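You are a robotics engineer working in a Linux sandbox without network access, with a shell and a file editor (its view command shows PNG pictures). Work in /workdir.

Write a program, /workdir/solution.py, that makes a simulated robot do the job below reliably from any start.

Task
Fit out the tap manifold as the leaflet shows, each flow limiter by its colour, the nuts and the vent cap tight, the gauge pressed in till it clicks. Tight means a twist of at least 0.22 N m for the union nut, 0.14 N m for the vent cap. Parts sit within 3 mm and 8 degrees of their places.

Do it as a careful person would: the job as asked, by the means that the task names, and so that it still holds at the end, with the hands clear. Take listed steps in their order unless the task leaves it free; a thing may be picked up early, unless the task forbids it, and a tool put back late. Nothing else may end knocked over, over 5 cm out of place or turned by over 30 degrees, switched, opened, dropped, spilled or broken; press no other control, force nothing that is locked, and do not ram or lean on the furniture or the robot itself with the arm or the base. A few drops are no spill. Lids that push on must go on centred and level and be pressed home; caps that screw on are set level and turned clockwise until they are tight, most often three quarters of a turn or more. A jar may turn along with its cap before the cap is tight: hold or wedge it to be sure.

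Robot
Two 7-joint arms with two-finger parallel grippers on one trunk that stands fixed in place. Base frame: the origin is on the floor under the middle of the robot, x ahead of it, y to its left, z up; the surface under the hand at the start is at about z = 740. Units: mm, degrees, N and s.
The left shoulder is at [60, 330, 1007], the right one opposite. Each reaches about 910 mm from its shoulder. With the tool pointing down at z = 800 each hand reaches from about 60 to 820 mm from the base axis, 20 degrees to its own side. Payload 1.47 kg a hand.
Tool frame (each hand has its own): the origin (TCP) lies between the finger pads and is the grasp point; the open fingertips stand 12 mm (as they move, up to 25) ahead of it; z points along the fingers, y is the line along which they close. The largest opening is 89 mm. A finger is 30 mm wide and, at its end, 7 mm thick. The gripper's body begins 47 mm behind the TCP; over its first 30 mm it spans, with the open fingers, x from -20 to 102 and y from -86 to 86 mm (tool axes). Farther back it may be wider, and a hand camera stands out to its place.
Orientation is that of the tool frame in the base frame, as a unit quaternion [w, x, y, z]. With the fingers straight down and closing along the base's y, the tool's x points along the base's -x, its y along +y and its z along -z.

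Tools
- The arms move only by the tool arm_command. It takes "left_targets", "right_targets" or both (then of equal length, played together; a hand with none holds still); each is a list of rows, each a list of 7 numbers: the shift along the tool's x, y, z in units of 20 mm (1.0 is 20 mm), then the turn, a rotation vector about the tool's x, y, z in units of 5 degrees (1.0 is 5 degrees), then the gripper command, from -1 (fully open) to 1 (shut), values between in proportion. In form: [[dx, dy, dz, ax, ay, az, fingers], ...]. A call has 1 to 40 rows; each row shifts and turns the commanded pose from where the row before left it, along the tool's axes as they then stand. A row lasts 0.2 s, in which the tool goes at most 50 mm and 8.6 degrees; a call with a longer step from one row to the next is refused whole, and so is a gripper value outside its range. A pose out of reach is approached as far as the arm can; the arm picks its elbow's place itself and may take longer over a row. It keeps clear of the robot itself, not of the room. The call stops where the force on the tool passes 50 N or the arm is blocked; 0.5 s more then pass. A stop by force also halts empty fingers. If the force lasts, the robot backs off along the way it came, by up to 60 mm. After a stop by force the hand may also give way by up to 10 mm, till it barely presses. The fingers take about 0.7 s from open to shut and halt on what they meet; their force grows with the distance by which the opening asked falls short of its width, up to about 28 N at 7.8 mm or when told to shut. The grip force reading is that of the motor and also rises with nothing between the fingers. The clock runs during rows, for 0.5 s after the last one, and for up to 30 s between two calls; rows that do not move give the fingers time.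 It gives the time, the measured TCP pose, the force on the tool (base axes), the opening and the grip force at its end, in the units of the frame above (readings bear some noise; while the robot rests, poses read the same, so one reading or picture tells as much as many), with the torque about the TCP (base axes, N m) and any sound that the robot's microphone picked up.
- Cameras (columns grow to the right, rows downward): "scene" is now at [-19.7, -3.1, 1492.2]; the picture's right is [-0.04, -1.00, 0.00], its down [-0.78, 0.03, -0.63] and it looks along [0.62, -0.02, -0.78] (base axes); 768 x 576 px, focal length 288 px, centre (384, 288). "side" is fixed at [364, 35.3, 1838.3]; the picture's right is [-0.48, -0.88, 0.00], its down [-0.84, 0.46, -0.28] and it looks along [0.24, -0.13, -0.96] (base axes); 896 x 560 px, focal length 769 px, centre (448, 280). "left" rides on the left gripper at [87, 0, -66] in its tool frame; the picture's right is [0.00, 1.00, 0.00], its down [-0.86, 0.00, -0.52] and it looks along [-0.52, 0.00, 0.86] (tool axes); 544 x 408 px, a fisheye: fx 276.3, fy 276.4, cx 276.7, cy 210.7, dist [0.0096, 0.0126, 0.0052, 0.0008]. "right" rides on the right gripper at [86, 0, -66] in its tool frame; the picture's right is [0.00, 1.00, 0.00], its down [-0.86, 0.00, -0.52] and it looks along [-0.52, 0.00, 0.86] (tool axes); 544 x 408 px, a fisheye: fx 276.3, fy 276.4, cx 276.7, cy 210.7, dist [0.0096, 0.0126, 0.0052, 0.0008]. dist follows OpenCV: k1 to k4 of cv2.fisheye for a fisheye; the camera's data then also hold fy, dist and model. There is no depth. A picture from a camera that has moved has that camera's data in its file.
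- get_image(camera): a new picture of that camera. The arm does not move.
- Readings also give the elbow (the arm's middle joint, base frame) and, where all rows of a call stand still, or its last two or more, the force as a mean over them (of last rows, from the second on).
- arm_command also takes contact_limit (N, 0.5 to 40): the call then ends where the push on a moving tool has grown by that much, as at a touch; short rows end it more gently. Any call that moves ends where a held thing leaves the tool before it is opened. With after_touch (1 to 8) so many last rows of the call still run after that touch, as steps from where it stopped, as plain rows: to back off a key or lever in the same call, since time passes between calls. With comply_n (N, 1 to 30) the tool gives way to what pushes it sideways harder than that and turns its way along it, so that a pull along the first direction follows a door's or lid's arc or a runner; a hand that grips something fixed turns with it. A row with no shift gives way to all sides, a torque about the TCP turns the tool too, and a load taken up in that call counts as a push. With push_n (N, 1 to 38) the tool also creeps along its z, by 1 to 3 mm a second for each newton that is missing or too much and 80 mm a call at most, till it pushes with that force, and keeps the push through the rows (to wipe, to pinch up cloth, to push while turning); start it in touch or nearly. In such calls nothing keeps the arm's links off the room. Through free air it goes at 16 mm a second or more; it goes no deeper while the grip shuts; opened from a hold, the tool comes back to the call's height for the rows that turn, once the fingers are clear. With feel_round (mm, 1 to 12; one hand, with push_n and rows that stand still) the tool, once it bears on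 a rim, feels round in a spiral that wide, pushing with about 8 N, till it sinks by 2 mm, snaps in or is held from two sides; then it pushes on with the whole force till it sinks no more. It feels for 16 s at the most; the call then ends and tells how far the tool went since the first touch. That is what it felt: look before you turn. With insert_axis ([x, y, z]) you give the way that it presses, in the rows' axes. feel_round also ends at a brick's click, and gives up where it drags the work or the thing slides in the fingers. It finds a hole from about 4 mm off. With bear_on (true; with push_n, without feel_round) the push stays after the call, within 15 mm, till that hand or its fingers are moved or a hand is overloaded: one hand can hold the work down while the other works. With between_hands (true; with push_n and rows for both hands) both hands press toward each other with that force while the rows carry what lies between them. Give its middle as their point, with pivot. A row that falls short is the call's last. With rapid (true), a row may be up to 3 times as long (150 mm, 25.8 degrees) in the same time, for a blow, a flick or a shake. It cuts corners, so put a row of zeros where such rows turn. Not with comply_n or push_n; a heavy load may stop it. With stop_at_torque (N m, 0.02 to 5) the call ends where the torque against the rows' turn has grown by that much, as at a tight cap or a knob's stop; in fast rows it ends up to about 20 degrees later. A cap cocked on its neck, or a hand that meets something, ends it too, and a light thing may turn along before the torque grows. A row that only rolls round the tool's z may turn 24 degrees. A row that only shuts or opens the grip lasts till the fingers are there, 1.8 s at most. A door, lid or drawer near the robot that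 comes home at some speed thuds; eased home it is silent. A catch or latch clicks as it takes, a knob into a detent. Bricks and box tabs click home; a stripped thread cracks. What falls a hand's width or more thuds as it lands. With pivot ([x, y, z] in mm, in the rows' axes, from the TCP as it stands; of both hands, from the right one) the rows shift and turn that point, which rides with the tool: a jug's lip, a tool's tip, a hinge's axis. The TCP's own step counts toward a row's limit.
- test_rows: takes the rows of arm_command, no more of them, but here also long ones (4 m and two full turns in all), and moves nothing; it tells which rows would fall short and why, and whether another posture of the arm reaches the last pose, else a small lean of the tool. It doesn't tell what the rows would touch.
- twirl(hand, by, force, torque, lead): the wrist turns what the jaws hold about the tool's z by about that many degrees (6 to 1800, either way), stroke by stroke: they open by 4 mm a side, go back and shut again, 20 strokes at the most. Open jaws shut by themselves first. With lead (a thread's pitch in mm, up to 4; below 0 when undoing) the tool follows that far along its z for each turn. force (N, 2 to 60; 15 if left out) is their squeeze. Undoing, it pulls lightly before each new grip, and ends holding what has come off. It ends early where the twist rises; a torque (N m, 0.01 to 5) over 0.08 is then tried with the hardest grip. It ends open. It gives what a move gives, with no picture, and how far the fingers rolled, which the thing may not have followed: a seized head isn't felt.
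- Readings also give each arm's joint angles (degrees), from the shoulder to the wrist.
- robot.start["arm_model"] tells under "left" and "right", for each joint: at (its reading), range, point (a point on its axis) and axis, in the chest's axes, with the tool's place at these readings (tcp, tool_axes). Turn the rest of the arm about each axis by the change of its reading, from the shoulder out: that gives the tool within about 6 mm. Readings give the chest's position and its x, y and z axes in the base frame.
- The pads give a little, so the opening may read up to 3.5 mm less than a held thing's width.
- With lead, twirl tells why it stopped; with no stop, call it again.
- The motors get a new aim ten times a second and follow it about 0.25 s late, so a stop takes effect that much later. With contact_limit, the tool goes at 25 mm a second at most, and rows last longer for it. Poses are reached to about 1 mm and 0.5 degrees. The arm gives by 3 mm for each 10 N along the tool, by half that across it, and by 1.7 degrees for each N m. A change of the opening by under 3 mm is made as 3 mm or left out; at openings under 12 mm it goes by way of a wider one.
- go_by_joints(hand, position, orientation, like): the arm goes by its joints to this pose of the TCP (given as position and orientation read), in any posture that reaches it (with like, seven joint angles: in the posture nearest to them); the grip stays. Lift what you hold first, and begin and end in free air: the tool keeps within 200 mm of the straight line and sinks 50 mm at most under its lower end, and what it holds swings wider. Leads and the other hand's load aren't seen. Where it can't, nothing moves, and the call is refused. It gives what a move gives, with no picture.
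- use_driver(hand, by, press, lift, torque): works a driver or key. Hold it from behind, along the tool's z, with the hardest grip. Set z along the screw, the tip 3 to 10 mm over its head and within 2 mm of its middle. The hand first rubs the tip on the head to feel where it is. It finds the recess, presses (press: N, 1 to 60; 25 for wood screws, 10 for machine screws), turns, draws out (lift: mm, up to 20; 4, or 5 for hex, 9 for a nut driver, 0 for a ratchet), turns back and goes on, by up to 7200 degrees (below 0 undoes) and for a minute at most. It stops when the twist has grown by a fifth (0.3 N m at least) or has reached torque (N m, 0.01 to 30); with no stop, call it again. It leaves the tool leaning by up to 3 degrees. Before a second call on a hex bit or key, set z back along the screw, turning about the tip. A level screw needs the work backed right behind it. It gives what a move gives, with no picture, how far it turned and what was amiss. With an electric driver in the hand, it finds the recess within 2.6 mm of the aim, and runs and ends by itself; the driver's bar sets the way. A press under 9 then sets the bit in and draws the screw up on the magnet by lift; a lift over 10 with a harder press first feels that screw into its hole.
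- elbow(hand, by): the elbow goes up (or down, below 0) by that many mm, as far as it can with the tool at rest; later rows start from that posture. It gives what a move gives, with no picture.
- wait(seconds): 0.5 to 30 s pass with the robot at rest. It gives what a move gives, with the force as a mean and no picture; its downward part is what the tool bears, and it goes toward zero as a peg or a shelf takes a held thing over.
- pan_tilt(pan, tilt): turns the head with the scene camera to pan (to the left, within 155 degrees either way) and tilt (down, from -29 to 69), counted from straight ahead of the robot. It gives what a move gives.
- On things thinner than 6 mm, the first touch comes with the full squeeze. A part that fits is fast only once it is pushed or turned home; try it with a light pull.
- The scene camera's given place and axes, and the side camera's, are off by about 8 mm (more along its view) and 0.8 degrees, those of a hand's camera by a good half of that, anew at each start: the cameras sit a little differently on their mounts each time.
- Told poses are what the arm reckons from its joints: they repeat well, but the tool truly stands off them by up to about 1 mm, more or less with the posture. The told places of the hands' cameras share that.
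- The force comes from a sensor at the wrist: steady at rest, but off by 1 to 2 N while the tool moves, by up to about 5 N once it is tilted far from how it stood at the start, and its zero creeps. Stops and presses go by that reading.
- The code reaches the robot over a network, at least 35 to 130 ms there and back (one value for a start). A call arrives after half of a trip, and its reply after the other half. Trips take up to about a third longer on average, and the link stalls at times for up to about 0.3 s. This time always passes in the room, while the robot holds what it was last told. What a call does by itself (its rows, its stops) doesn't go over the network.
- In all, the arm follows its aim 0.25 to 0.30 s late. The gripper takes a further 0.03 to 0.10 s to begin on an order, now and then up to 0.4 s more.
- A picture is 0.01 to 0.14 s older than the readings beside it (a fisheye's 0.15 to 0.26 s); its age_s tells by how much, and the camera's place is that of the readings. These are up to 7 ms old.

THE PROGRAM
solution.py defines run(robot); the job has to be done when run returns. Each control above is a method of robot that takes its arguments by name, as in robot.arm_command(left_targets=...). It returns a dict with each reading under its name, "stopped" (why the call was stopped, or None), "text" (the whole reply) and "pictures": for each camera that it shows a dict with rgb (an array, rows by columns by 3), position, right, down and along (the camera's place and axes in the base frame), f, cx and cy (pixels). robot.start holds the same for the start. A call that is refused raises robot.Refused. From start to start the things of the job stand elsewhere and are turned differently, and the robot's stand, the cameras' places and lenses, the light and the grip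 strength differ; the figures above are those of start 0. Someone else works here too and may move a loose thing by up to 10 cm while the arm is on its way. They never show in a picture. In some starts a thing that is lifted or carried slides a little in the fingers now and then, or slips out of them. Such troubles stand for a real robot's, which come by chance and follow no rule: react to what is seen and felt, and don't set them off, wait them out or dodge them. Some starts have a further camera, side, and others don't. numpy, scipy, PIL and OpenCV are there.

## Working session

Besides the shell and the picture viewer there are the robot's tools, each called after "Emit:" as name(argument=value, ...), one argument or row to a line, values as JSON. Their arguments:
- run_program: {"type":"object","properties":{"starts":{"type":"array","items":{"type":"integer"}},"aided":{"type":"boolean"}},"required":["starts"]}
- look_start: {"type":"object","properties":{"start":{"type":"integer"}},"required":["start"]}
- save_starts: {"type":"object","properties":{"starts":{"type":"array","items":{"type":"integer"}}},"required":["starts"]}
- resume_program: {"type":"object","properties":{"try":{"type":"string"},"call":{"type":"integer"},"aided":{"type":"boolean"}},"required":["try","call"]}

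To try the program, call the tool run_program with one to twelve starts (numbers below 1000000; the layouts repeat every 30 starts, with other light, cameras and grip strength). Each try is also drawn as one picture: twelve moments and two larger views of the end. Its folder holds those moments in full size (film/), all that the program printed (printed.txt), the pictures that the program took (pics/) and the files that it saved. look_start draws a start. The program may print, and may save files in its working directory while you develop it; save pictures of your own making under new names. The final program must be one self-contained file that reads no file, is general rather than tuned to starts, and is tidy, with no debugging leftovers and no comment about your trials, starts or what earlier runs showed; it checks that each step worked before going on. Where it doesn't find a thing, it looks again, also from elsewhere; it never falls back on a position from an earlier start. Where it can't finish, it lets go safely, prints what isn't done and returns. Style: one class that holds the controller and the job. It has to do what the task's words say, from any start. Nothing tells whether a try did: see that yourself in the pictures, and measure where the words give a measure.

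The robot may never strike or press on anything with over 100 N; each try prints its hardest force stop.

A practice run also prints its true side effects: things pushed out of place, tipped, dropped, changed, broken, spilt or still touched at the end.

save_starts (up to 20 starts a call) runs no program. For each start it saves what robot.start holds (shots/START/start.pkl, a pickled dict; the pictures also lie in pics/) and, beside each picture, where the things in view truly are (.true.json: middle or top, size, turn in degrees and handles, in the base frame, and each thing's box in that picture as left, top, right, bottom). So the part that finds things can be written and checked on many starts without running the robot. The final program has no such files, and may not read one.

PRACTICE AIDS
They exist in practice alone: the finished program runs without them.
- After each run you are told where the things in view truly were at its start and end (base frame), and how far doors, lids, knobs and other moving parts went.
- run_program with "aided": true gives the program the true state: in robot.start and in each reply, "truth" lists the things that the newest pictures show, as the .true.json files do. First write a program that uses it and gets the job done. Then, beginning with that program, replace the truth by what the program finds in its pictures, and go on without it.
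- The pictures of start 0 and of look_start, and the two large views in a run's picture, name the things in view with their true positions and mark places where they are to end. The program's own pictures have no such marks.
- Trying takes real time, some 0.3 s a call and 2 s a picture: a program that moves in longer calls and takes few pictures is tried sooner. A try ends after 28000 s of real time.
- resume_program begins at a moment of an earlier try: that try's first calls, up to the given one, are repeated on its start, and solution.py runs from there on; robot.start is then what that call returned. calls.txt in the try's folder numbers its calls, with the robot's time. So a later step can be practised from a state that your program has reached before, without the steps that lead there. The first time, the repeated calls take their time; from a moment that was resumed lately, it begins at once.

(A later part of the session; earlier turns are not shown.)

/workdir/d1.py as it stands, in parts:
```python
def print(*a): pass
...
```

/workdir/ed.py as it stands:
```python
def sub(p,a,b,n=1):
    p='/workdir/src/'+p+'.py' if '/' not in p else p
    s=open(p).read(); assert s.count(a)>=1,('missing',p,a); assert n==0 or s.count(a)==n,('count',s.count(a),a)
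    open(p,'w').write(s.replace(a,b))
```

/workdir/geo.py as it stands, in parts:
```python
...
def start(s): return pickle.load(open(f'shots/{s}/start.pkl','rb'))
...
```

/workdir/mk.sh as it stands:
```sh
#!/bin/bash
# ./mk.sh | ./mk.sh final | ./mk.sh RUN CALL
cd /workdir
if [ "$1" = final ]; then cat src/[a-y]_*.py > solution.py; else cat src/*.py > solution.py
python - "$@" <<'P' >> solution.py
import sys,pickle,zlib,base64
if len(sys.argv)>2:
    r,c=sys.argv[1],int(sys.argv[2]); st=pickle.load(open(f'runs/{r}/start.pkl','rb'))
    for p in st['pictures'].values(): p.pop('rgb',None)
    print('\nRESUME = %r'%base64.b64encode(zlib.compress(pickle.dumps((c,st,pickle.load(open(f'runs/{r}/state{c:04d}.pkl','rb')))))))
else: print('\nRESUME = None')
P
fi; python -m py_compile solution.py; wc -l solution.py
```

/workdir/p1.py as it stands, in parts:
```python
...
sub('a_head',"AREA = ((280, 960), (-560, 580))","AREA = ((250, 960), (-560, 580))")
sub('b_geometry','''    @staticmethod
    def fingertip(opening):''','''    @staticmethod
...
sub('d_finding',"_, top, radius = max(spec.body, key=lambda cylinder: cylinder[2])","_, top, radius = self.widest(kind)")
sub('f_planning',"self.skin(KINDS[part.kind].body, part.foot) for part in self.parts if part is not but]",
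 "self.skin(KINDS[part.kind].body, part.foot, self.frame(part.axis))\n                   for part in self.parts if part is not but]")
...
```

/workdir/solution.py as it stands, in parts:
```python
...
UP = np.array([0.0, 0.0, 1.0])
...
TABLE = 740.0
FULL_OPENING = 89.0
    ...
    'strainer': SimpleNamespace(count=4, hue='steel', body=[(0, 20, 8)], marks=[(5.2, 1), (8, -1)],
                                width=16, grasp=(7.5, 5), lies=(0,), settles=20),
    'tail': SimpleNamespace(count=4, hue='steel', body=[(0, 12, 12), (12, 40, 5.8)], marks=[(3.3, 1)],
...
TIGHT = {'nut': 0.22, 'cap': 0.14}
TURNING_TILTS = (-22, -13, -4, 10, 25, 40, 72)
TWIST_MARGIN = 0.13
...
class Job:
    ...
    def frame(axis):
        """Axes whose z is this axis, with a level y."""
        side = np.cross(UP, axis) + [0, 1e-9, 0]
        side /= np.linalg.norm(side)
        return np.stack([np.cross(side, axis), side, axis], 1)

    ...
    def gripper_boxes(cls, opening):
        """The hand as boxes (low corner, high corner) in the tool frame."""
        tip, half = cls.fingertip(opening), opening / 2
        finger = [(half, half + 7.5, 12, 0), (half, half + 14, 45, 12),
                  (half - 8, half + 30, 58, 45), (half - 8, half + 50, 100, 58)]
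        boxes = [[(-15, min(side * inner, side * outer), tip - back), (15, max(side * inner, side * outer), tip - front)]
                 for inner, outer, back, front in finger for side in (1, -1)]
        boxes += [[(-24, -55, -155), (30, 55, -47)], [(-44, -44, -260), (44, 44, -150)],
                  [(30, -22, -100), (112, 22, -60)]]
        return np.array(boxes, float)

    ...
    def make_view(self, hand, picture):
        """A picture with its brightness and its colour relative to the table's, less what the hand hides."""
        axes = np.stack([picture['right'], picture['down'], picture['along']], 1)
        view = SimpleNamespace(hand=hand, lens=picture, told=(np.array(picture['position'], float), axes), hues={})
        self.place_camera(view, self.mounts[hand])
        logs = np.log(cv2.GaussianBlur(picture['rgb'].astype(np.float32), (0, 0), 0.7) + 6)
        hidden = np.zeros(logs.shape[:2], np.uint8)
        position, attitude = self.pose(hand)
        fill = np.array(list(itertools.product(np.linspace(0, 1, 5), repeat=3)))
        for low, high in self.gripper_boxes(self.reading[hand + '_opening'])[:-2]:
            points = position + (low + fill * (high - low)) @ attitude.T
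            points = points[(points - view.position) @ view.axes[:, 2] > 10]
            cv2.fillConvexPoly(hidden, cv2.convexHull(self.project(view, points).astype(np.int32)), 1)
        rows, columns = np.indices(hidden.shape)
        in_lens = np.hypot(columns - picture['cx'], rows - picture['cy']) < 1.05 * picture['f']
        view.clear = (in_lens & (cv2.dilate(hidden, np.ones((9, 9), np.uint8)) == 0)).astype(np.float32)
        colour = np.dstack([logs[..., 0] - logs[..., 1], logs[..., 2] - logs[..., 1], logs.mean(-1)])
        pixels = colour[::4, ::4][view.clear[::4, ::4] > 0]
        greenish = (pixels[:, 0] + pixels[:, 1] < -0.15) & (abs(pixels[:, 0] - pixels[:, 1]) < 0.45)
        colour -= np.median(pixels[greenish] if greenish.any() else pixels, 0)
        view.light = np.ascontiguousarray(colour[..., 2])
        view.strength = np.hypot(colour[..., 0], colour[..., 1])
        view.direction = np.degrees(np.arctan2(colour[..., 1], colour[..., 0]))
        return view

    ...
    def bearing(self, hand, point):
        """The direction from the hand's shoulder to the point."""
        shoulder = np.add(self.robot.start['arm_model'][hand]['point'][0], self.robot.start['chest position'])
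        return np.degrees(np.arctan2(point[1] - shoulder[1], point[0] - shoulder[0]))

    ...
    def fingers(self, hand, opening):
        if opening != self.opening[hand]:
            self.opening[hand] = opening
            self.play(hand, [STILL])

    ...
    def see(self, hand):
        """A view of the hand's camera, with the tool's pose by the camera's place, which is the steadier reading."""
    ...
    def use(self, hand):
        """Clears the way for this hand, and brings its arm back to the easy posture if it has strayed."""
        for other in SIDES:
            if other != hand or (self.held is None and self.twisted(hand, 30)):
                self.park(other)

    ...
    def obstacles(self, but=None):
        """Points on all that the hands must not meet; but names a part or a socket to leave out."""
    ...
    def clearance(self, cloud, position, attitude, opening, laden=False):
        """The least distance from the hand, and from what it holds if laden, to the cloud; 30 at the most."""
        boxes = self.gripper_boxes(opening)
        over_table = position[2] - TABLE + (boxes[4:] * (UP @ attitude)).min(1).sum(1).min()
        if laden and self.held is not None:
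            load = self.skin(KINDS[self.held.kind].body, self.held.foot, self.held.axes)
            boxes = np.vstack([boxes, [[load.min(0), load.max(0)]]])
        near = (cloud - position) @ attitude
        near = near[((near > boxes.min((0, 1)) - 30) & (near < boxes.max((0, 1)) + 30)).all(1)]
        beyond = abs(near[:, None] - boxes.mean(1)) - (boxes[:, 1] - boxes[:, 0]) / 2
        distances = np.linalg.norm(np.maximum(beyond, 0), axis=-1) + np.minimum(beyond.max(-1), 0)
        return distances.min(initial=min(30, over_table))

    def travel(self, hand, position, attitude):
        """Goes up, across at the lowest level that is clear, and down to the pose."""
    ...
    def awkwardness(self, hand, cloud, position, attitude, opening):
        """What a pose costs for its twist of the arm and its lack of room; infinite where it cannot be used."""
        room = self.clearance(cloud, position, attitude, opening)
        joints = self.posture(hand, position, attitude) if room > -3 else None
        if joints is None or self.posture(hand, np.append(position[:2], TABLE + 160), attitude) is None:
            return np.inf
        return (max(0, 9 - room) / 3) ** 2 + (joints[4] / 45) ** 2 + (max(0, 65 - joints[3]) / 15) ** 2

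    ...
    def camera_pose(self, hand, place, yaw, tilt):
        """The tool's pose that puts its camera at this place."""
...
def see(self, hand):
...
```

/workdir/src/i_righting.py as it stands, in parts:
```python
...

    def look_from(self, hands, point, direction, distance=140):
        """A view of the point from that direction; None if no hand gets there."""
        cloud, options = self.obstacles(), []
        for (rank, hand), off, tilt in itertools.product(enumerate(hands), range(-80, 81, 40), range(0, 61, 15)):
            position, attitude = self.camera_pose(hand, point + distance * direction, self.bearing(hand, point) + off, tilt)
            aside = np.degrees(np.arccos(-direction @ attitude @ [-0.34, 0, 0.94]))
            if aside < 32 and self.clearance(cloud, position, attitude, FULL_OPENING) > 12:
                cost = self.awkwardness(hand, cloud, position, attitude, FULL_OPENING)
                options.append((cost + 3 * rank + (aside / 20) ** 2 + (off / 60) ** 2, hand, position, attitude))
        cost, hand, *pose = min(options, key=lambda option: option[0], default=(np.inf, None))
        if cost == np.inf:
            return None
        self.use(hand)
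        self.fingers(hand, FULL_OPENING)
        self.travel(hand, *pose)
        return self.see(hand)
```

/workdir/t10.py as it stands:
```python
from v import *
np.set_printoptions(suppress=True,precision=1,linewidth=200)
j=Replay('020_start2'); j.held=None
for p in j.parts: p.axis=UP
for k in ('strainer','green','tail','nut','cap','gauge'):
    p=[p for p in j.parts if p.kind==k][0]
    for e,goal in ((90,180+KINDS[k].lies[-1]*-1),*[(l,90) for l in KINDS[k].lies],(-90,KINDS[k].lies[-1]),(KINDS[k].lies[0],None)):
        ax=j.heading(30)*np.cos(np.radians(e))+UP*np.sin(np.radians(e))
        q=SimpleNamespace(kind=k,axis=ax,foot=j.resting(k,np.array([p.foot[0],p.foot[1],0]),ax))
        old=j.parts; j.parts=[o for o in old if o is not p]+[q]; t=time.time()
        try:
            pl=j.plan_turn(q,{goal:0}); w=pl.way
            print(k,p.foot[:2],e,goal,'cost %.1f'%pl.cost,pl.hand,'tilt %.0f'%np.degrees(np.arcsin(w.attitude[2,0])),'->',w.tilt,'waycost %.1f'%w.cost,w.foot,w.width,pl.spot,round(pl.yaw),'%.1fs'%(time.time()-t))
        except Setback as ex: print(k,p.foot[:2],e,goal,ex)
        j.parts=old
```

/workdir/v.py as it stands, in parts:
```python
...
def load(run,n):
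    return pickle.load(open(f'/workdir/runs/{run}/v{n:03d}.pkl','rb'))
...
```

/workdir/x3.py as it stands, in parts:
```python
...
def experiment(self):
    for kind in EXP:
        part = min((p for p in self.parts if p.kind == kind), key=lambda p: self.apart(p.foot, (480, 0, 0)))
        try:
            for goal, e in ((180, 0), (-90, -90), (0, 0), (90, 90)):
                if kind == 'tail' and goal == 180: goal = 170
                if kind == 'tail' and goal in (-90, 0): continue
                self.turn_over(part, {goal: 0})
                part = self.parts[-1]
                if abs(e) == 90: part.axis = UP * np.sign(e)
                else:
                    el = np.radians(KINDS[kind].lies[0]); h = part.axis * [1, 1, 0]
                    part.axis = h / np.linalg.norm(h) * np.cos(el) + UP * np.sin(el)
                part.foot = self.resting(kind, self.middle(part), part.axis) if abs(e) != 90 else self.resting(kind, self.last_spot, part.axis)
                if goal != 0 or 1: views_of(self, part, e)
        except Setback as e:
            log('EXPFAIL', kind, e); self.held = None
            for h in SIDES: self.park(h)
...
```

```bash
cd /workdir; cut -c1-260 runs/021_start2/log.txt; cut -c1-260 runs/021_start3/log.txt | tail -n +8
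```

```text
#0 unwind left
#1 unwind right
#2 overview
#84 find_manifold L24 -> [[ 690.   175.   806.5] [ 690.   109.   815. ] [ 690.    43.   815. ] [ 690.   -23.   815. ] [ 690.   -89.   815. ] [ 690.  -155.   804. ]]
#84 find_leaflet L24 -> [844. -62.   3.]
#104 calibrate right [-1.67  4.52  0.01  0.02  0.19  0.02  0.22] [[ 688.4  174.4  806.5] [ 687.2 -155.6  804. ]]
#126 calibrate left [ 2.45  1.22  0.7   0.03  0.13 -0.23  0.33] [[ 686.9  175.3  806.5] [ 687.  -154.7  804. ]]
#126 find_leaflet L34 -> [841. -68.   3.]
#126 stock 3931 str[572.6 203.2]0.84 str[455.4 -11.8]0.83 str[407.2  99.7]0.80 str[416.6   1.2]0.78 tai[597.6 -39.5]0.85 tai[550.2  64.8]0.79 tai[750.4 265.1]0.71 tai[352.1 302. ]0.71 nut[ 674.3 -436.9]0.83 nut[ 686.  -357.6]0.81 nut[538.5 -52.9]0.79 nut[ 593.
#126 turn_over {kind=green foot=[ 516.7 -168.1  740. ] axis=[0. 0. 1.] score=0.90} {180: 0}
#126   plan_turn {kind=green foot=[ 516.7 -168.1  740. ] axis=[0. 0. 1.] score=0.90} {180: 0} -> {cost=4.29 hand=left way={position=[ 516.7 -158.2  768.3] attitude=R foot=[-7.9 -0.  29. ] axis=[-0.1  0.  -1. ] width=16 tilt=72.00 cost=4.13} spot=[ 400. -120.  
#129   grip left {kind=green foot=[ 516.7 -168.1  740. ] axis=[0. 0. 1.] score=0.90} [ 516.7 -158.2  768.3] R 16
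#133     fingers left 0 -> None [ 516.7 -157.5  768.8] e[0.  0.6 0.4] F[0.2, -0.2, 0.3] T[0.03, 0.02, 0.0] op15.8 
#137   set_down [ 400. -120.  740.] -52.91
#139     move left [ 389.5 -106.1  780.3] -> False [ 389.5 -106.1  785.1] e[0. 0. 0.] F[0.4, -0.7, -0.1] T[0.0, -0.01, -0.01] op15.8 STOP the arm was blocked (forearm 
#139     SETBACK set_down the left hand did not get through
#139   SETBACK turn_over the left hand did not get through
#139 EXPFAIL green the left hand did not get through
#141 unwind left
#142 turn_over {kind=strainer foot=[455.4 -11.8 740. ] axis=[0. 0. 1.] score=0.83} {180: 0}
#142   plan_turn {kind=strainer foot=[455.4 -11.8 740. ] axis=[0. 0. 1.] score=0.83} {180: 0} -> {cost=3.80 hand=left way={position=[463.9 -16.7 768.4] attitude=R foot=[-7.8 -0.  29. ] axis=[-0.1  0.  -1. ] width=16 tilt=72.00 cost=3.64} spot=[ 400. -120.  740
#145   grip left {kind=strainer foot=[455.4 -11.8 740. ] axis=[0. 0. 1.] score=0.83} [463.9 -16.7 768.4] R 16
#149     fingers left 0 -> None [464.3 -16.6 767.9] e[ 0.4  0.1 -0.4] F[0.1, -0.3, 0.3] T[0.05, 0.02, 0.0] op15.2 
#153   set_down [ 400. -120.  740.] -52.91
#156     lead [ 405.8 -127.8  744.8] -> False [ 390.5 -107.6  778.8] e[0. 0. 0.] F[-0.4, -0.2, 0.0] T[-0.01, -0.05, 0.04] op15.2 STOP the arm was blocked (hand on 
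#156     release
#171 move left [331.8 -28.9 739.6] -> False [332.3 -30.8 759.4] e[0. 0. 0.] F[0.4, 0.2, 1.0] T[0.01, 0.03, -0.03] op88.8 STOP the force on the tool passed 
#171 EXPFAIL strainer the left hand did not get through
#173 turn_over {kind=nut foot=[538.5 -52.9 740. ] axis=[0. 0. 1.] score=0.79} {180: 0}
#173   plan_turn {kind=nut foot=[538.5 -52.9 740. ] axis=[0. 0. 1.] score=0.79} {180: 0} -> {cost=2.59 hand=right way={position=[542.7 -50.5 769.3] attitude=R foot=[ 1.8 -0.  29.7] axis=[-0.2  0.  -1. ] width=33 tilt=72.00 cost=2.31} spot=[340. 150. 740.] yaw=
#176   grip right {kind=nut foot=[538.5 -52.9 740. ] axis=[0. 0. 1.] score=0.79} [542.7 -50.5 769.3] R 33
#180     fingers right 0 -> None [542.8 -51.4 768.9] e[ 0.  -0.7 -0.3] F[-0.2, 0.1, 0.7] T[0.03, -0.02, 0.0] op33.7 
#184   set_down [340. 150. 740.] 59.74
#185     move right [331.8 136.  869.8] R -> True [331.4 134.8 869.2] e[0. 0. 0.] F[2.1, -1.0, -1.2] T[0.08, 0.04, 0.27] op33.7 
#187     lead [346.3 160.8 753.4] -> False [331.6 135.7 776.4] e[0. 0. 0.] F[1.1, -0.2, -0.4] T[-0.01, 0.06, 0.15] op33.7 STOP the arm was blocked (hand on 
#187     release
#193 unwind right
#203 move right [283.   52.4 748.4] -> True [283.5  52.2 759.3] e[0. 0. 0.] F[-2.8, -5.1, 28.8] T[-0.1, 0.16, 0.05] op89.8 
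#206 move right [ 284.1   51.5 1000. ] -> False [284.9  55.2 988.8] e[0. 0. 0.] F[0.4, -0.2, -0.4] T[0.06, 0.01, 0.04] op88.8 
#206 EXPFAIL nut the right hand did not get through
#124 find_leaflet L34 -> [832.   49.    4.5]
#124 stock 5429 str[ 596.1 -122.3]0.81 str[599.6 -29.8]0.74 str[510.2 119.8]0.72 str[596.  314.9]0.60 tai[ 765.1 -142.6]0.84 tai[455.2   7.5]0.84 tai[769.   48.1]0.82 tai[598.  101.8]0.82 nut[ 585.1 -200.3]0.83 nut[ 738.8 -445.2]0.83 nut[ 680.5 -300. ]0.83 nut
#124 turn_over {kind=green foot=[ 450.9 -174.8  740. ] axis=[0. 0. 1.] score=0.85} {180: 0}
#124   plan_turn {kind=green foot=[ 450.9 -174.8  740. ] axis=[0. 0. 1.] score=0.85} {180: 0} -> {cost=4.17 hand=left way={position=[ 455.9 -183.4  768.3] attitude=R foot=[-7.9 -0.  29. ] axis=[-0.1  0.  -1. ] width=16 tilt=72.00 cost=4.13} spot=[430. -90. 740
#127   grip left {kind=green foot=[ 450.9 -174.8  740. ] axis=[0. 0. 1.] score=0.85} [ 455.9 -183.4  768.3] R 16
#131     fingers left 0 -> None [ 455.3 -183.5  768.5] e[-0.5 -0.   0.1] F[-0.5, 0.5, 0.2] T[-0.08, -0.08, 0.0] op16.0 
#135   set_down [430. -90. 740.] -48.61
#138     lead [435.1 -95.8 744.8] -> False [419.3 -77.  776. ] e[0. 0. 0.] F[-1.2, -0.7, -0.5] T[-0.02, -0.09, 0.19] op16.0 STOP the arm was blocked (forearm 
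#138     release
#149 move left [354.6  -4.5 739.3] -> True [354.4  -5.6 758.8] e[-0.1 -0.6 11.4] F[-9.0, 11.0, 45.6] T[0.18, 0.2, 0.15] op89.6 
#151 fingers left 89.00 -> None [354.3  -5.8 758.8] e[-0.2  0.2 -0.2] F[-8.4, 11.0, 45.8] T[0.15, 0.21, 0.09] op89.6 
#152 move left [354.5  -6.  781.3] -> False [354.3  -6.1 760.6] e[0. 0. 0.] F[-0.9, 0.0, -0.4] T[-0.03, -0.13, 0.07] op88.4 
#152 EXPFAIL green the left hand did not get through
#154 unwind left
#155 turn_over {kind=strainer foot=[599.6 -29.8 740. ] axis=[0. 0. 1.] score=0.74} {180: 0}
#155   plan_turn {kind=strainer foot=[599.6 -29.8 740. ] axis=[0. 0. 1.] score=0.74} {180: 0} -> {cost=3.84 hand=right way={position=[589.8 -29.8 768.4] attitude=R foot=[-7.8 -0.  29. ] axis=[-0.1  0.  -1. ] width=16 tilt=72.00 cost=3.64} spot=[400.  90. 740.]
#158   grip right {kind=strainer foot=[599.6 -29.8 740. ] axis=[0. 0. 1.] score=0.74} [589.8 -29.8 768.4] R 16
#162     fingers right 0 -> None [590.4 -29.4 768.3] e[ 0.4  0.3 -0.1] F[0.0, -0.5, 0.0] T[0.05, 0.0, 0.01] op16.0 
#166   set_down [400.  90. 740.] 51.00
#169     lead [406.1  97.5 744.8] -> False [391.1  77.7 780.8] e[0. 0. 0.] F[-0.2, -0.6, 0.0] T[0.02, 0.0, 0.06] op16.0 STOP the arm was blocked (hand on 
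#169     release
#175 unwind right
#185 move left [327.2   2.2 739.3] -> False [327.5   1.4 759.3] e[0. 0. 0.] F[-1.3, -1.0, 2.4] T[-0.1, -0.09, -0.1] op88.7 STOP the force on the tool passed 
#185 EXPFAIL strainer the left hand did not get through
#187 unwind left
#188 turn_over {kind=nut foot=[ 531.2 -131.6  740. ] axis=[0. 0. 1.] score=0.77} {180: 0}
#188   plan_turn {kind=nut foot=[ 531.2 -131.6  740. ] axis=[0. 0. 1.] score=0.77} {180: 0} -> {cost=2.80 hand=left way={position=[ 527.  -129.2  769.3] attitude=R foot=[ 1.8 -0.  29.7] axis=[-0.2  0.  -1. ] width=33 tilt=72.00 cost=2.31} spot=[ 370. -150.  74
#191   grip left {kind=nut foot=[ 531.2 -131.6  740. ] axis=[0. 0. 1.] score=0.77} [ 527.  -129.2  769.3] R 33
#195     fingers left 0 -> None [ 527.5 -129.2  769.2] e[ 0.3  0.  -0.2] F[-0.3, 0.2, 0.1] T[-0.04, -0.05, 0.0] op33.1 
#199   set_down [ 370. -150.  740.] -57.14
#200     SETBACK set_down the nut slipped out of the fingers
#200   SETBACK turn_over the nut slipped out of the fingers
#200 EXPFAIL nut the nut slipped out of the fingers
#202 unwind left
```

View /workdir/runs/021_start2/film.png

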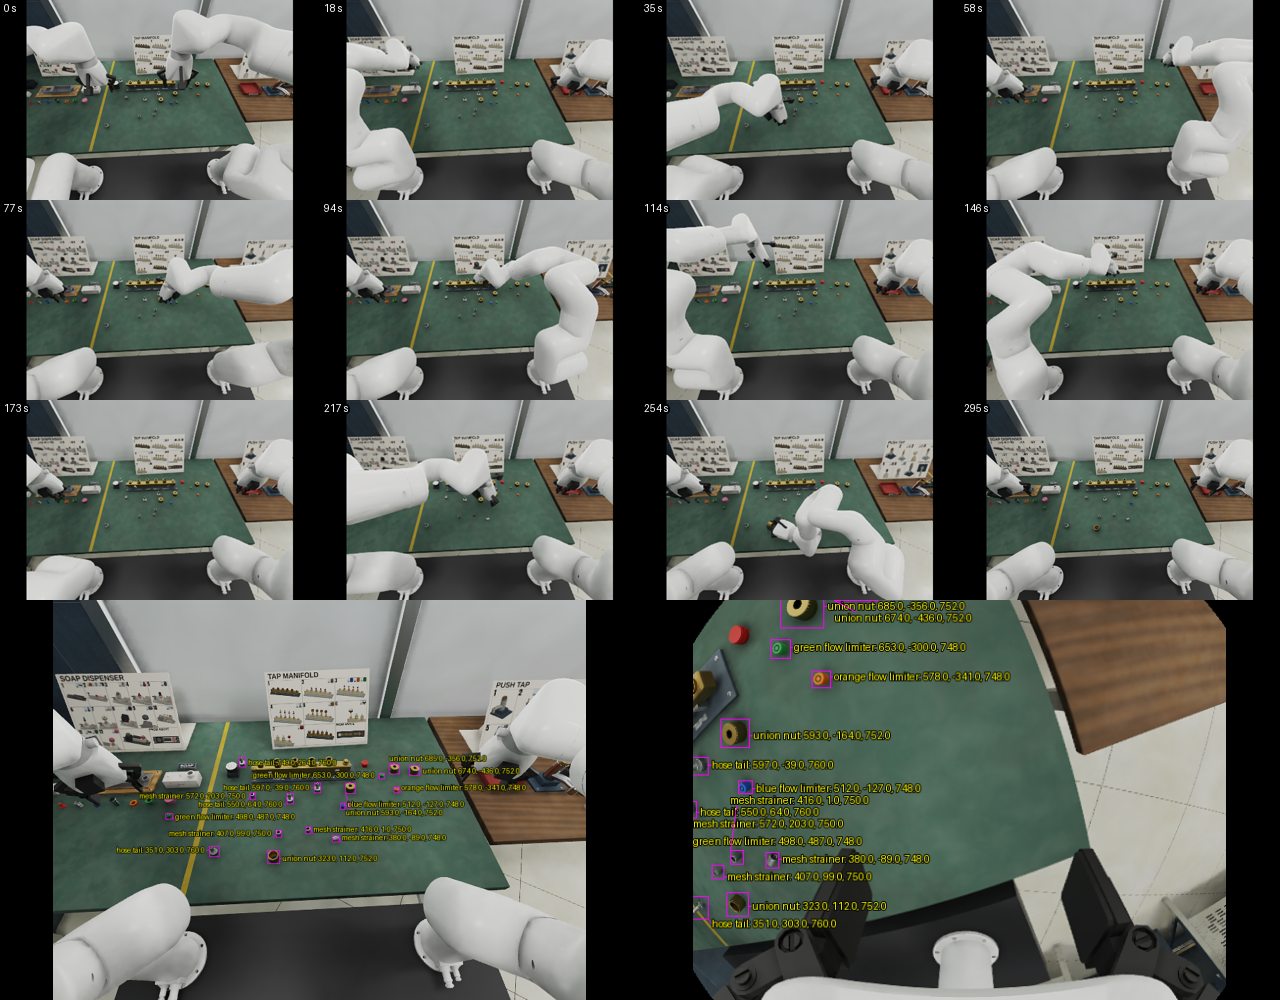

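```bash
cd /workdir; grep -n -i "block" runs/021_start*/calls.txt | cut -c1-400 | head; sed -n '137,141p;156,157p' runs/021_start2/calls.txt | cut -c1-600; python - <<'E'
import pickle,numpy as np
np.set_printoptions(suppress=True,precision=1)
s=pickle.load(open('runs/021_start2/start.pkl','rb')); m=s['arm_model']['left']
A=np.array(m['tool_axes']); 
for p,a in zip(m['point'],m['axis']): print(A@(np.array(p)-m['tcp']), A@a)
print(m['at'])
E
```

```text
137 163.8 s arm_command
138 166.2 s arm_command
139 168.1 s arm_command
140 169.8 s arm_command
141 173.2 s arm_command
156 195.1 s arm_command
157 196.1 s arm_command
[333.9  87.2  39.6] [ 0. -0.  1.]
[333.9  87.2  39.6] [-1.   0.2  0. ]
[ 365.3  291.4 -168.2] [-0.1 -0.7  0.7]
[ 323.6  272.  -193.5] [-0.6  0.6  0.5]
[  53.3   54.2 -246.7] [ 0.7  0.7 -0. ]
[  53.3   54.2 -246.7] [-0.7  0.7 -0. ]
[   0.     0.  -149.8] [ 0.  0. -1.]
[81.09, -44.8, -46.7, 126.78, -30.98, 87.8, -134.53]
```

View /workdir/start0/pics/000_scene.png

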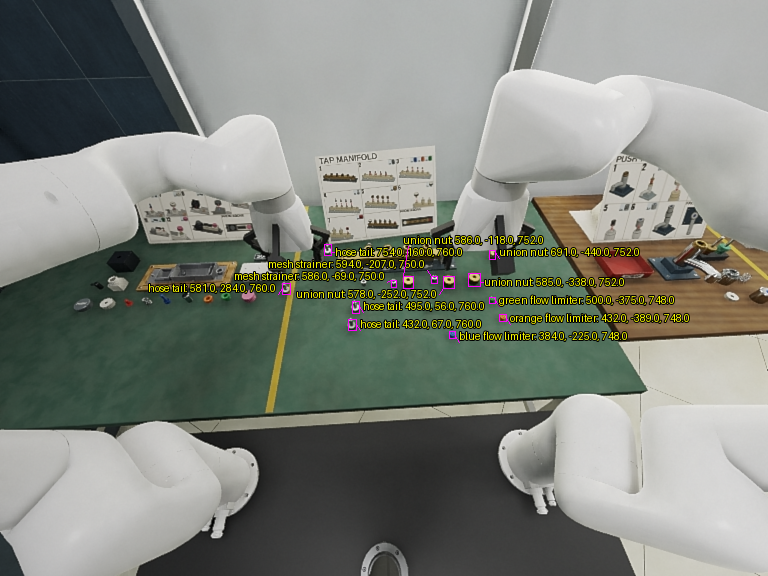

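```bash
cd /workdir; cat > p2.py <<'E'
from ed import sub
sub('b_geometry','''[(-44, -44, -260), (44, 44, -150)],
                  [(30, -22, -100), (112, 22, -60)]]''','''[(30, -22, -100), (112, 22, -60)],
                  [(-44, -44, -260), (44, 44, -150)], [(-112, -60, -290), (0, 60, -212)]]''')
sub('b_geometry','"""The hand as boxes (low corner, high corner) in the tool frame."""','"""Fingers, palm, camera, wrist and its motor as boxes (low corner, high corner) in the tool frame."""')
sub('c_pictures',"'_opening'])[:-2]:","'_opening'])[:-3]:")
sub('f_planning','''        over_table = position[2] - TABLE + (boxes[4:] * (UP @ attitude)).min(1).sum(1).min()
''','''        heights = position[2] - TABLE + (boxes * (UP @ attitude)).min(1).sum(1)
        over_table = min(heights[:4].min() + 7, heights[4:].min() - 6)
''')
sub('a_head',"TURNING_TILTS = (-22, -13, -4, 10, 25, 40, 72)","TURNING_TILTS = (-22, -13, -4, 10, 25, 40, 64)")
sub('a_head',"settles=20","settles=24",0)
s=open('src/i_righting.py').read()
a=s.index("    def look_from(")
s=s[:a]+'''    def look_from(self, hands, point, direction):
        """A view of the point from that direction, by the first of the hands if it can; None if no hand gets there."""
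        cloud, options = self.obstacles(), []
        for (rank, hand), off, tilt in itertools.product(enumerate(hands), range(-80, 81, 40), range(0, 61, 15)):
            attitude = self.attitude(self.bearing(hand, point) + off, tilt)
            aside = np.degrees(np.arccos(-direction @ attitude @ [-0.34, 0, 0.94]))
            for distance in range(140, 241, 20) if aside < 32 else ():
                position, _ = self.camera_pose(hand, point + distance * direction, self.bearing(hand, point) + off, tilt)
                if position[2] > TABLE + 50 and self.clearance(cloud, position, attitude, FULL_OPENING) > 12:
                    cost = self.awkwardness(hand, cloud, position, attitude, FULL_OPENING) + distance / 30
                    options.append((cost + 3 * rank + (aside / 20) ** 2 + (off / 60) ** 2, hand, position, attitude))
                    break
        cost, hand, *pose = min(options, key=lambda option: option[0], default=(np.inf, None))
        if cost == np.inf:
            return None
        self.use(hand)
        self.fingers(hand, FULL_OPENING)
        self.travel(hand, *pose)
        return self.see(hand)

'''
open('src/i_righting.py','w').write(s)
sub('z_dev',"[:30]","[:70]")
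E
python p2.py; sed -i 's/goal = 170/goal = 160/' x3.py; python t10.py | cut -c1-150;  ./mk.sh; cat x3.py >> solution.py
```

```text
strainer [455.1 -11.3] 90 180 cost 4.6 left tilt -13 -> 64.0 waycost 4.5 [-5.3  0.  31.7] 16 [ 430. -120.  740.] -51 0.6s
strainer [455.1 -11.3] 0 90 cost 5.7 left tilt -4 -> 64.0 waycost 5.6 [-16.    0.   21.2] 16 [400. -90. 740.] -51 0.1s
strainer [455.1 -11.3] -90 0 cost 4.6 left tilt -13 -> 64.0 waycost 4.5 [-9.7  0.  12.2] 16 [ 430. -120.  740.] -51 0.6s
strainer [455.1 -11.3] 0 None cost 0.6 left tilt -4 -> -4 waycost 0.6 [  8.  -10.   19.5] 20 [430. -90. 740.] -49 0.2s
green [ 516.6 -167.8] 90 180 cost 5.2 left tilt -13 -> 64.0 waycost 5.1 [-5.2 -0.  32.3] 16 [ 430. -120.  740.] -51 0.6s
green [ 516.6 -167.8] 0 90 cost 11.3 left tilt -4 -> 64.0 waycost 6.2 [-16.    0.   21.5] 16 [400. -90. 740.] -51 0.1s
green [ 516.6 -167.8] -90 0 cost 5.2 left tilt -13 -> 64.0 waycost 5.1 [-8.8 -0.  16.7] 16 [ 430. -120.  740.] -51 0.7s
green [ 516.6 -167.8] 0 None cost 0.6 right tilt -4 -> -4 waycost 0.6 [ 8.  -8.  19.5] 16 [400. -90. 740.] 35 0.3s
tail [597.3 -39.6] 90 192.5 no hand gets at the toppled tail
tail [597.3 -39.6] -12.5 90 no hand gets at the toppled tail
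tail [597.3 -39.6] -90 -12.5 cost 0.3 left tilt -13 -> 64.0 waycost 0.2 [-9.3 -0.   8.1] 23 [ 430. -120.  740.] -51 0.9s
tail [597.3 -39.6] -12.5 None cost 0.0 left tilt -4 -> -4 waycost 0.0 [ 5.8  0.  15.2] 23 [400. -90. 740.] -51 0.2s
nut [ 674.8 -435.7] 90 180 cost 2.9 right tilt -22 -> 64.0 waycost 2.7 [ 4.2 -0.  31.1] 33 [490. 150. 740.] 48 0.9s
nut [ 674.8 -435.7] 0 90 cost 2.5 right tilt -13 -> 64.0 waycost 2.3 [-15.2   0.   20.3] 33 [490. 150. 740.] 48 0.1s
nut [ 674.8 -435.7] -90 0 cost 2.9 right tilt -22 -> 64.0 waycost 2.7 [-5.2 -0.   7.9] 33 [490. 150. 740.] 48 0.9s
nut [ 674.8 -435.7] 0 None cost 0.0 right tilt -4 -> -4 waycost 0.0 [-0.  12.5 16.9] 25 [400. -90. 740.] 35 0.4s
cap [ 721.4 -241.8] 90 180 cost 4.4 right tilt -22 -> 64.0 waycost 4.2 [ 0.9  0.  33.2] 26.5 [490. 150. 740.] 48 0.9s
cap [ 721.4 -241.8] 0 90 cost 4.8 right tilt -4 -> 64.0 waycost 4.5 [-14.5   0.   19.5] 26.5 [490. 150. 740.] 48 0.1s
cap [ 721.4 -241.8] -90 0 cost 4.4 right tilt -22 -> 64.0 waycost 4.2 [-5.9  0.  16.5] 26.5 [490. 150. 740.] 48 1.0s
cap [ 721.4 -241.8] 0 None cost 0.0 right tilt -4 -> -4 waycost 0.0 [ 9.   0.  16.2] 26.5 [400. -90. 740.] 35 0.4s
gauge [696.1 291.4] 90 147 cost 0.1 left tilt -4 -> 53.0 waycost 0.1 [ 2.4 -0.  43.4] 44 [400. -90. 740.] -51 0.5s
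gauge [696.1 291.4] 0 90 no hand gets at the toppled gauge
gauge [696.1 291.4] 33 90 cost 7.4 left tilt -4 -> 53.0 waycost 0.0 [-27.2   0.   32.9] 44 [400. -90. 740.] -51 0.1s
gauge [696.1 291.4] -90 33 no hand gets at the toppled gauge
gauge [696.1 291.4] 0 None cost 2.9 left tilt 10 -> 10 waycost 0.0 [33.5  0.  21.3] 44 [400. -90. 740.] -51 0.2s
1352 solution.py
```

Emit:
run_program(
  starts=[2,4],
  aided=true,
)

```text
start 2: the program ran to its end; ended at 704 s after 444 calls; force stops 0; side effects: none; picture: runs/022_start2/film.png
truly, at the start (base frame, mm): mesh strainer middle [572.0, 203.0, 750.0], turned -109.0 degrees; green flow limiter middle [515.0, -168.0, 748.0], turned 128.0 degrees; hose tail middle [550.0, 64.0, 760.0], turned -85.0 degrees; mesh strainer middle [407.0, 99.0, 750.0], turned 165.0 degrees; orange flow limiter middle [578.0, -341.0, 748.0], turned -147.0 degrees; hose tail middle [351.0, 303.0, 760.0], turned 50.0 degrees; mesh strainer middle [454.0, -11.0, 750.0], turned 5.0 degrees; blue flow limiter middle [512.0, -127.0, 748.0], turned -107.0 degrees; hose tail middle [749.0, 264.0, 760.0], turned 75.0 degrees; mesh strainer middle [416.0, 1.0, 750.0], turned -135.0 degrees; green flow limiter middle [653.0, -300.0, 748.0], turned 67.0 degrees; hose tail middle [597.0, -39.0, 760.0], turned -174.0 degrees; union nut middle [538.0, -52.0, 752.0], turned -89.0 degrees; union nut middle [593.0, -164.0, 752.0], turned -55.0 degrees; union nut middle [685.0, -356.0, 752.0], turned 160.0 degrees; union nut middle [674.0, -436.0, 752.0], turned -47.0 degrees
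truly, at the end (base frame, mm): mesh strainer middle [572.0, 203.0, 750.0], turned -109.0 degrees; green flow limiter middle [397.0, -87.0, 748.0], turned 95.0 degrees; hose tail middle [550.0, 64.0, 760.0], turned -85.0 degrees; mesh strainer middle [407.0, 99.0, 750.0], turned 165.0 degrees; orange flow limiter middle [578.0, -341.0, 748.0], turned -147.0 degrees; hose tail middle [351.0, 303.0, 760.0], turned 50.0 degrees; mesh strainer middle [540.0, 191.0, 750.0], turned -112.0 degrees; blue flow limiter middle [512.0, -127.0, 748.0], turned -107.0 degrees; hose tail middle [749.0, 264.0, 760.0], turned 75.0 degrees; mesh strainer middle [416.0, 1.0, 750.0], turned -135.0 degrees; green flow limiter middle [653.0, -300.0, 748.0], turned 67.0 degrees; hose tail middle [597.0, -39.0, 760.0], turned -174.0 degrees; union nut middle [489.0, 150.0, 752.0], turned -112.0 degrees; union nut middle [593.0, -164.0, 752.0], turned -55.0 degrees; union nut middle [685.0, -356.0, 752.0], turned 160.0 degrees; union nut middle [674.0, -436.0, 752.0], turned -47.0 degrees

start 4: the program ran to its end; ended at 705 s after 448 calls; force stops 0; side effects: none; picture: runs/022_start4/film.png
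truly, at the start (base frame, mm): mesh strainer middle [743.0, 107.0, 750.0], turned -41.0 degrees; green flow limiter middle [420.0, 3.0, 748.0], turned 18.0 degrees; hose tail middle [606.0, -23.0, 760.0], turned -92.0 degrees; mesh strainer middle [621.0, 46.0, 750.0], turned -88.0 degrees; orange flow limiter middle [418.0, -192.0, 748.0], turned 160.0 degrees; hose tail middle [530.0, 363.0, 760.0], turned -25.0 degrees; mesh strainer middle [572.0, 204.0, 750.0], turned 21.0 degrees; blue flow limiter middle [506.0, -75.0, 748.0], turned -115.0 degrees; hose tail middle [543.0, 267.0, 760.0], turned -108.0 degrees; mesh strainer middle [583.0, 27.0, 750.0], turned 49.0 degrees; green flow limiter middle [448.0, -105.0, 748.0], turned 75.0 degrees; hose tail middle [774.0, 59.0, 760.0], turned 24.0 degrees; union nut middle [513.0, 66.0, 752.0], turned 38.0 degrees; union nut middle [554.0, -87.0, 752.0], turned 167.0 degrees; union nut middle [551.0, -188.0, 752.0], turned 120.0 degrees; union nut middle [557.0, -276.0, 752.0], turned 58.0 degrees
truly, at the end (base frame, mm): mesh strainer middle [743.0, 107.0, 750.0], turned -41.0 degrees; green flow limiter middle [335.0, 0.0, 748.0], turned 21.0 degrees; hose tail middle [606.0, -23.0, 760.0], turned -92.0 degrees; mesh strainer middle [621.0, 46.0, 750.0], turned -88.0 degrees; orange flow limiter middle [418.0, -192.0, 748.0], turned 160.0 degrees; hose tail middle [530.0, 363.0, 760.0], turned -25.0 degrees; mesh strainer middle [572.0, 204.0, 750.0], turned 21.0 degrees; blue flow limiter middle [506.0, -75.0, 748.0], turned -115.0 degrees; hose tail middle [543.0, 267.0, 760.0], turned -108.0 degrees; mesh strainer middle [425.0, 4.0, 750.0], turned 48.0 degrees; green flow limiter middle [448.0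, -105.0, 748.0], turned 75.0 degrees; hose tail middle [774.0, 59.0, 760.0], turned 24.0 degrees; union nut middle [520.0, 30.0, 752.0], turned -122.0 degrees; union nut middle [554.0, -87.0, 752.0], turned 167.0 degrees; union nut middle [551.0, -188.0, 752.0], turned 120.0 degrees; union nut middle [557.0, -276.0, 752.0], turned 58.0 degrees
```

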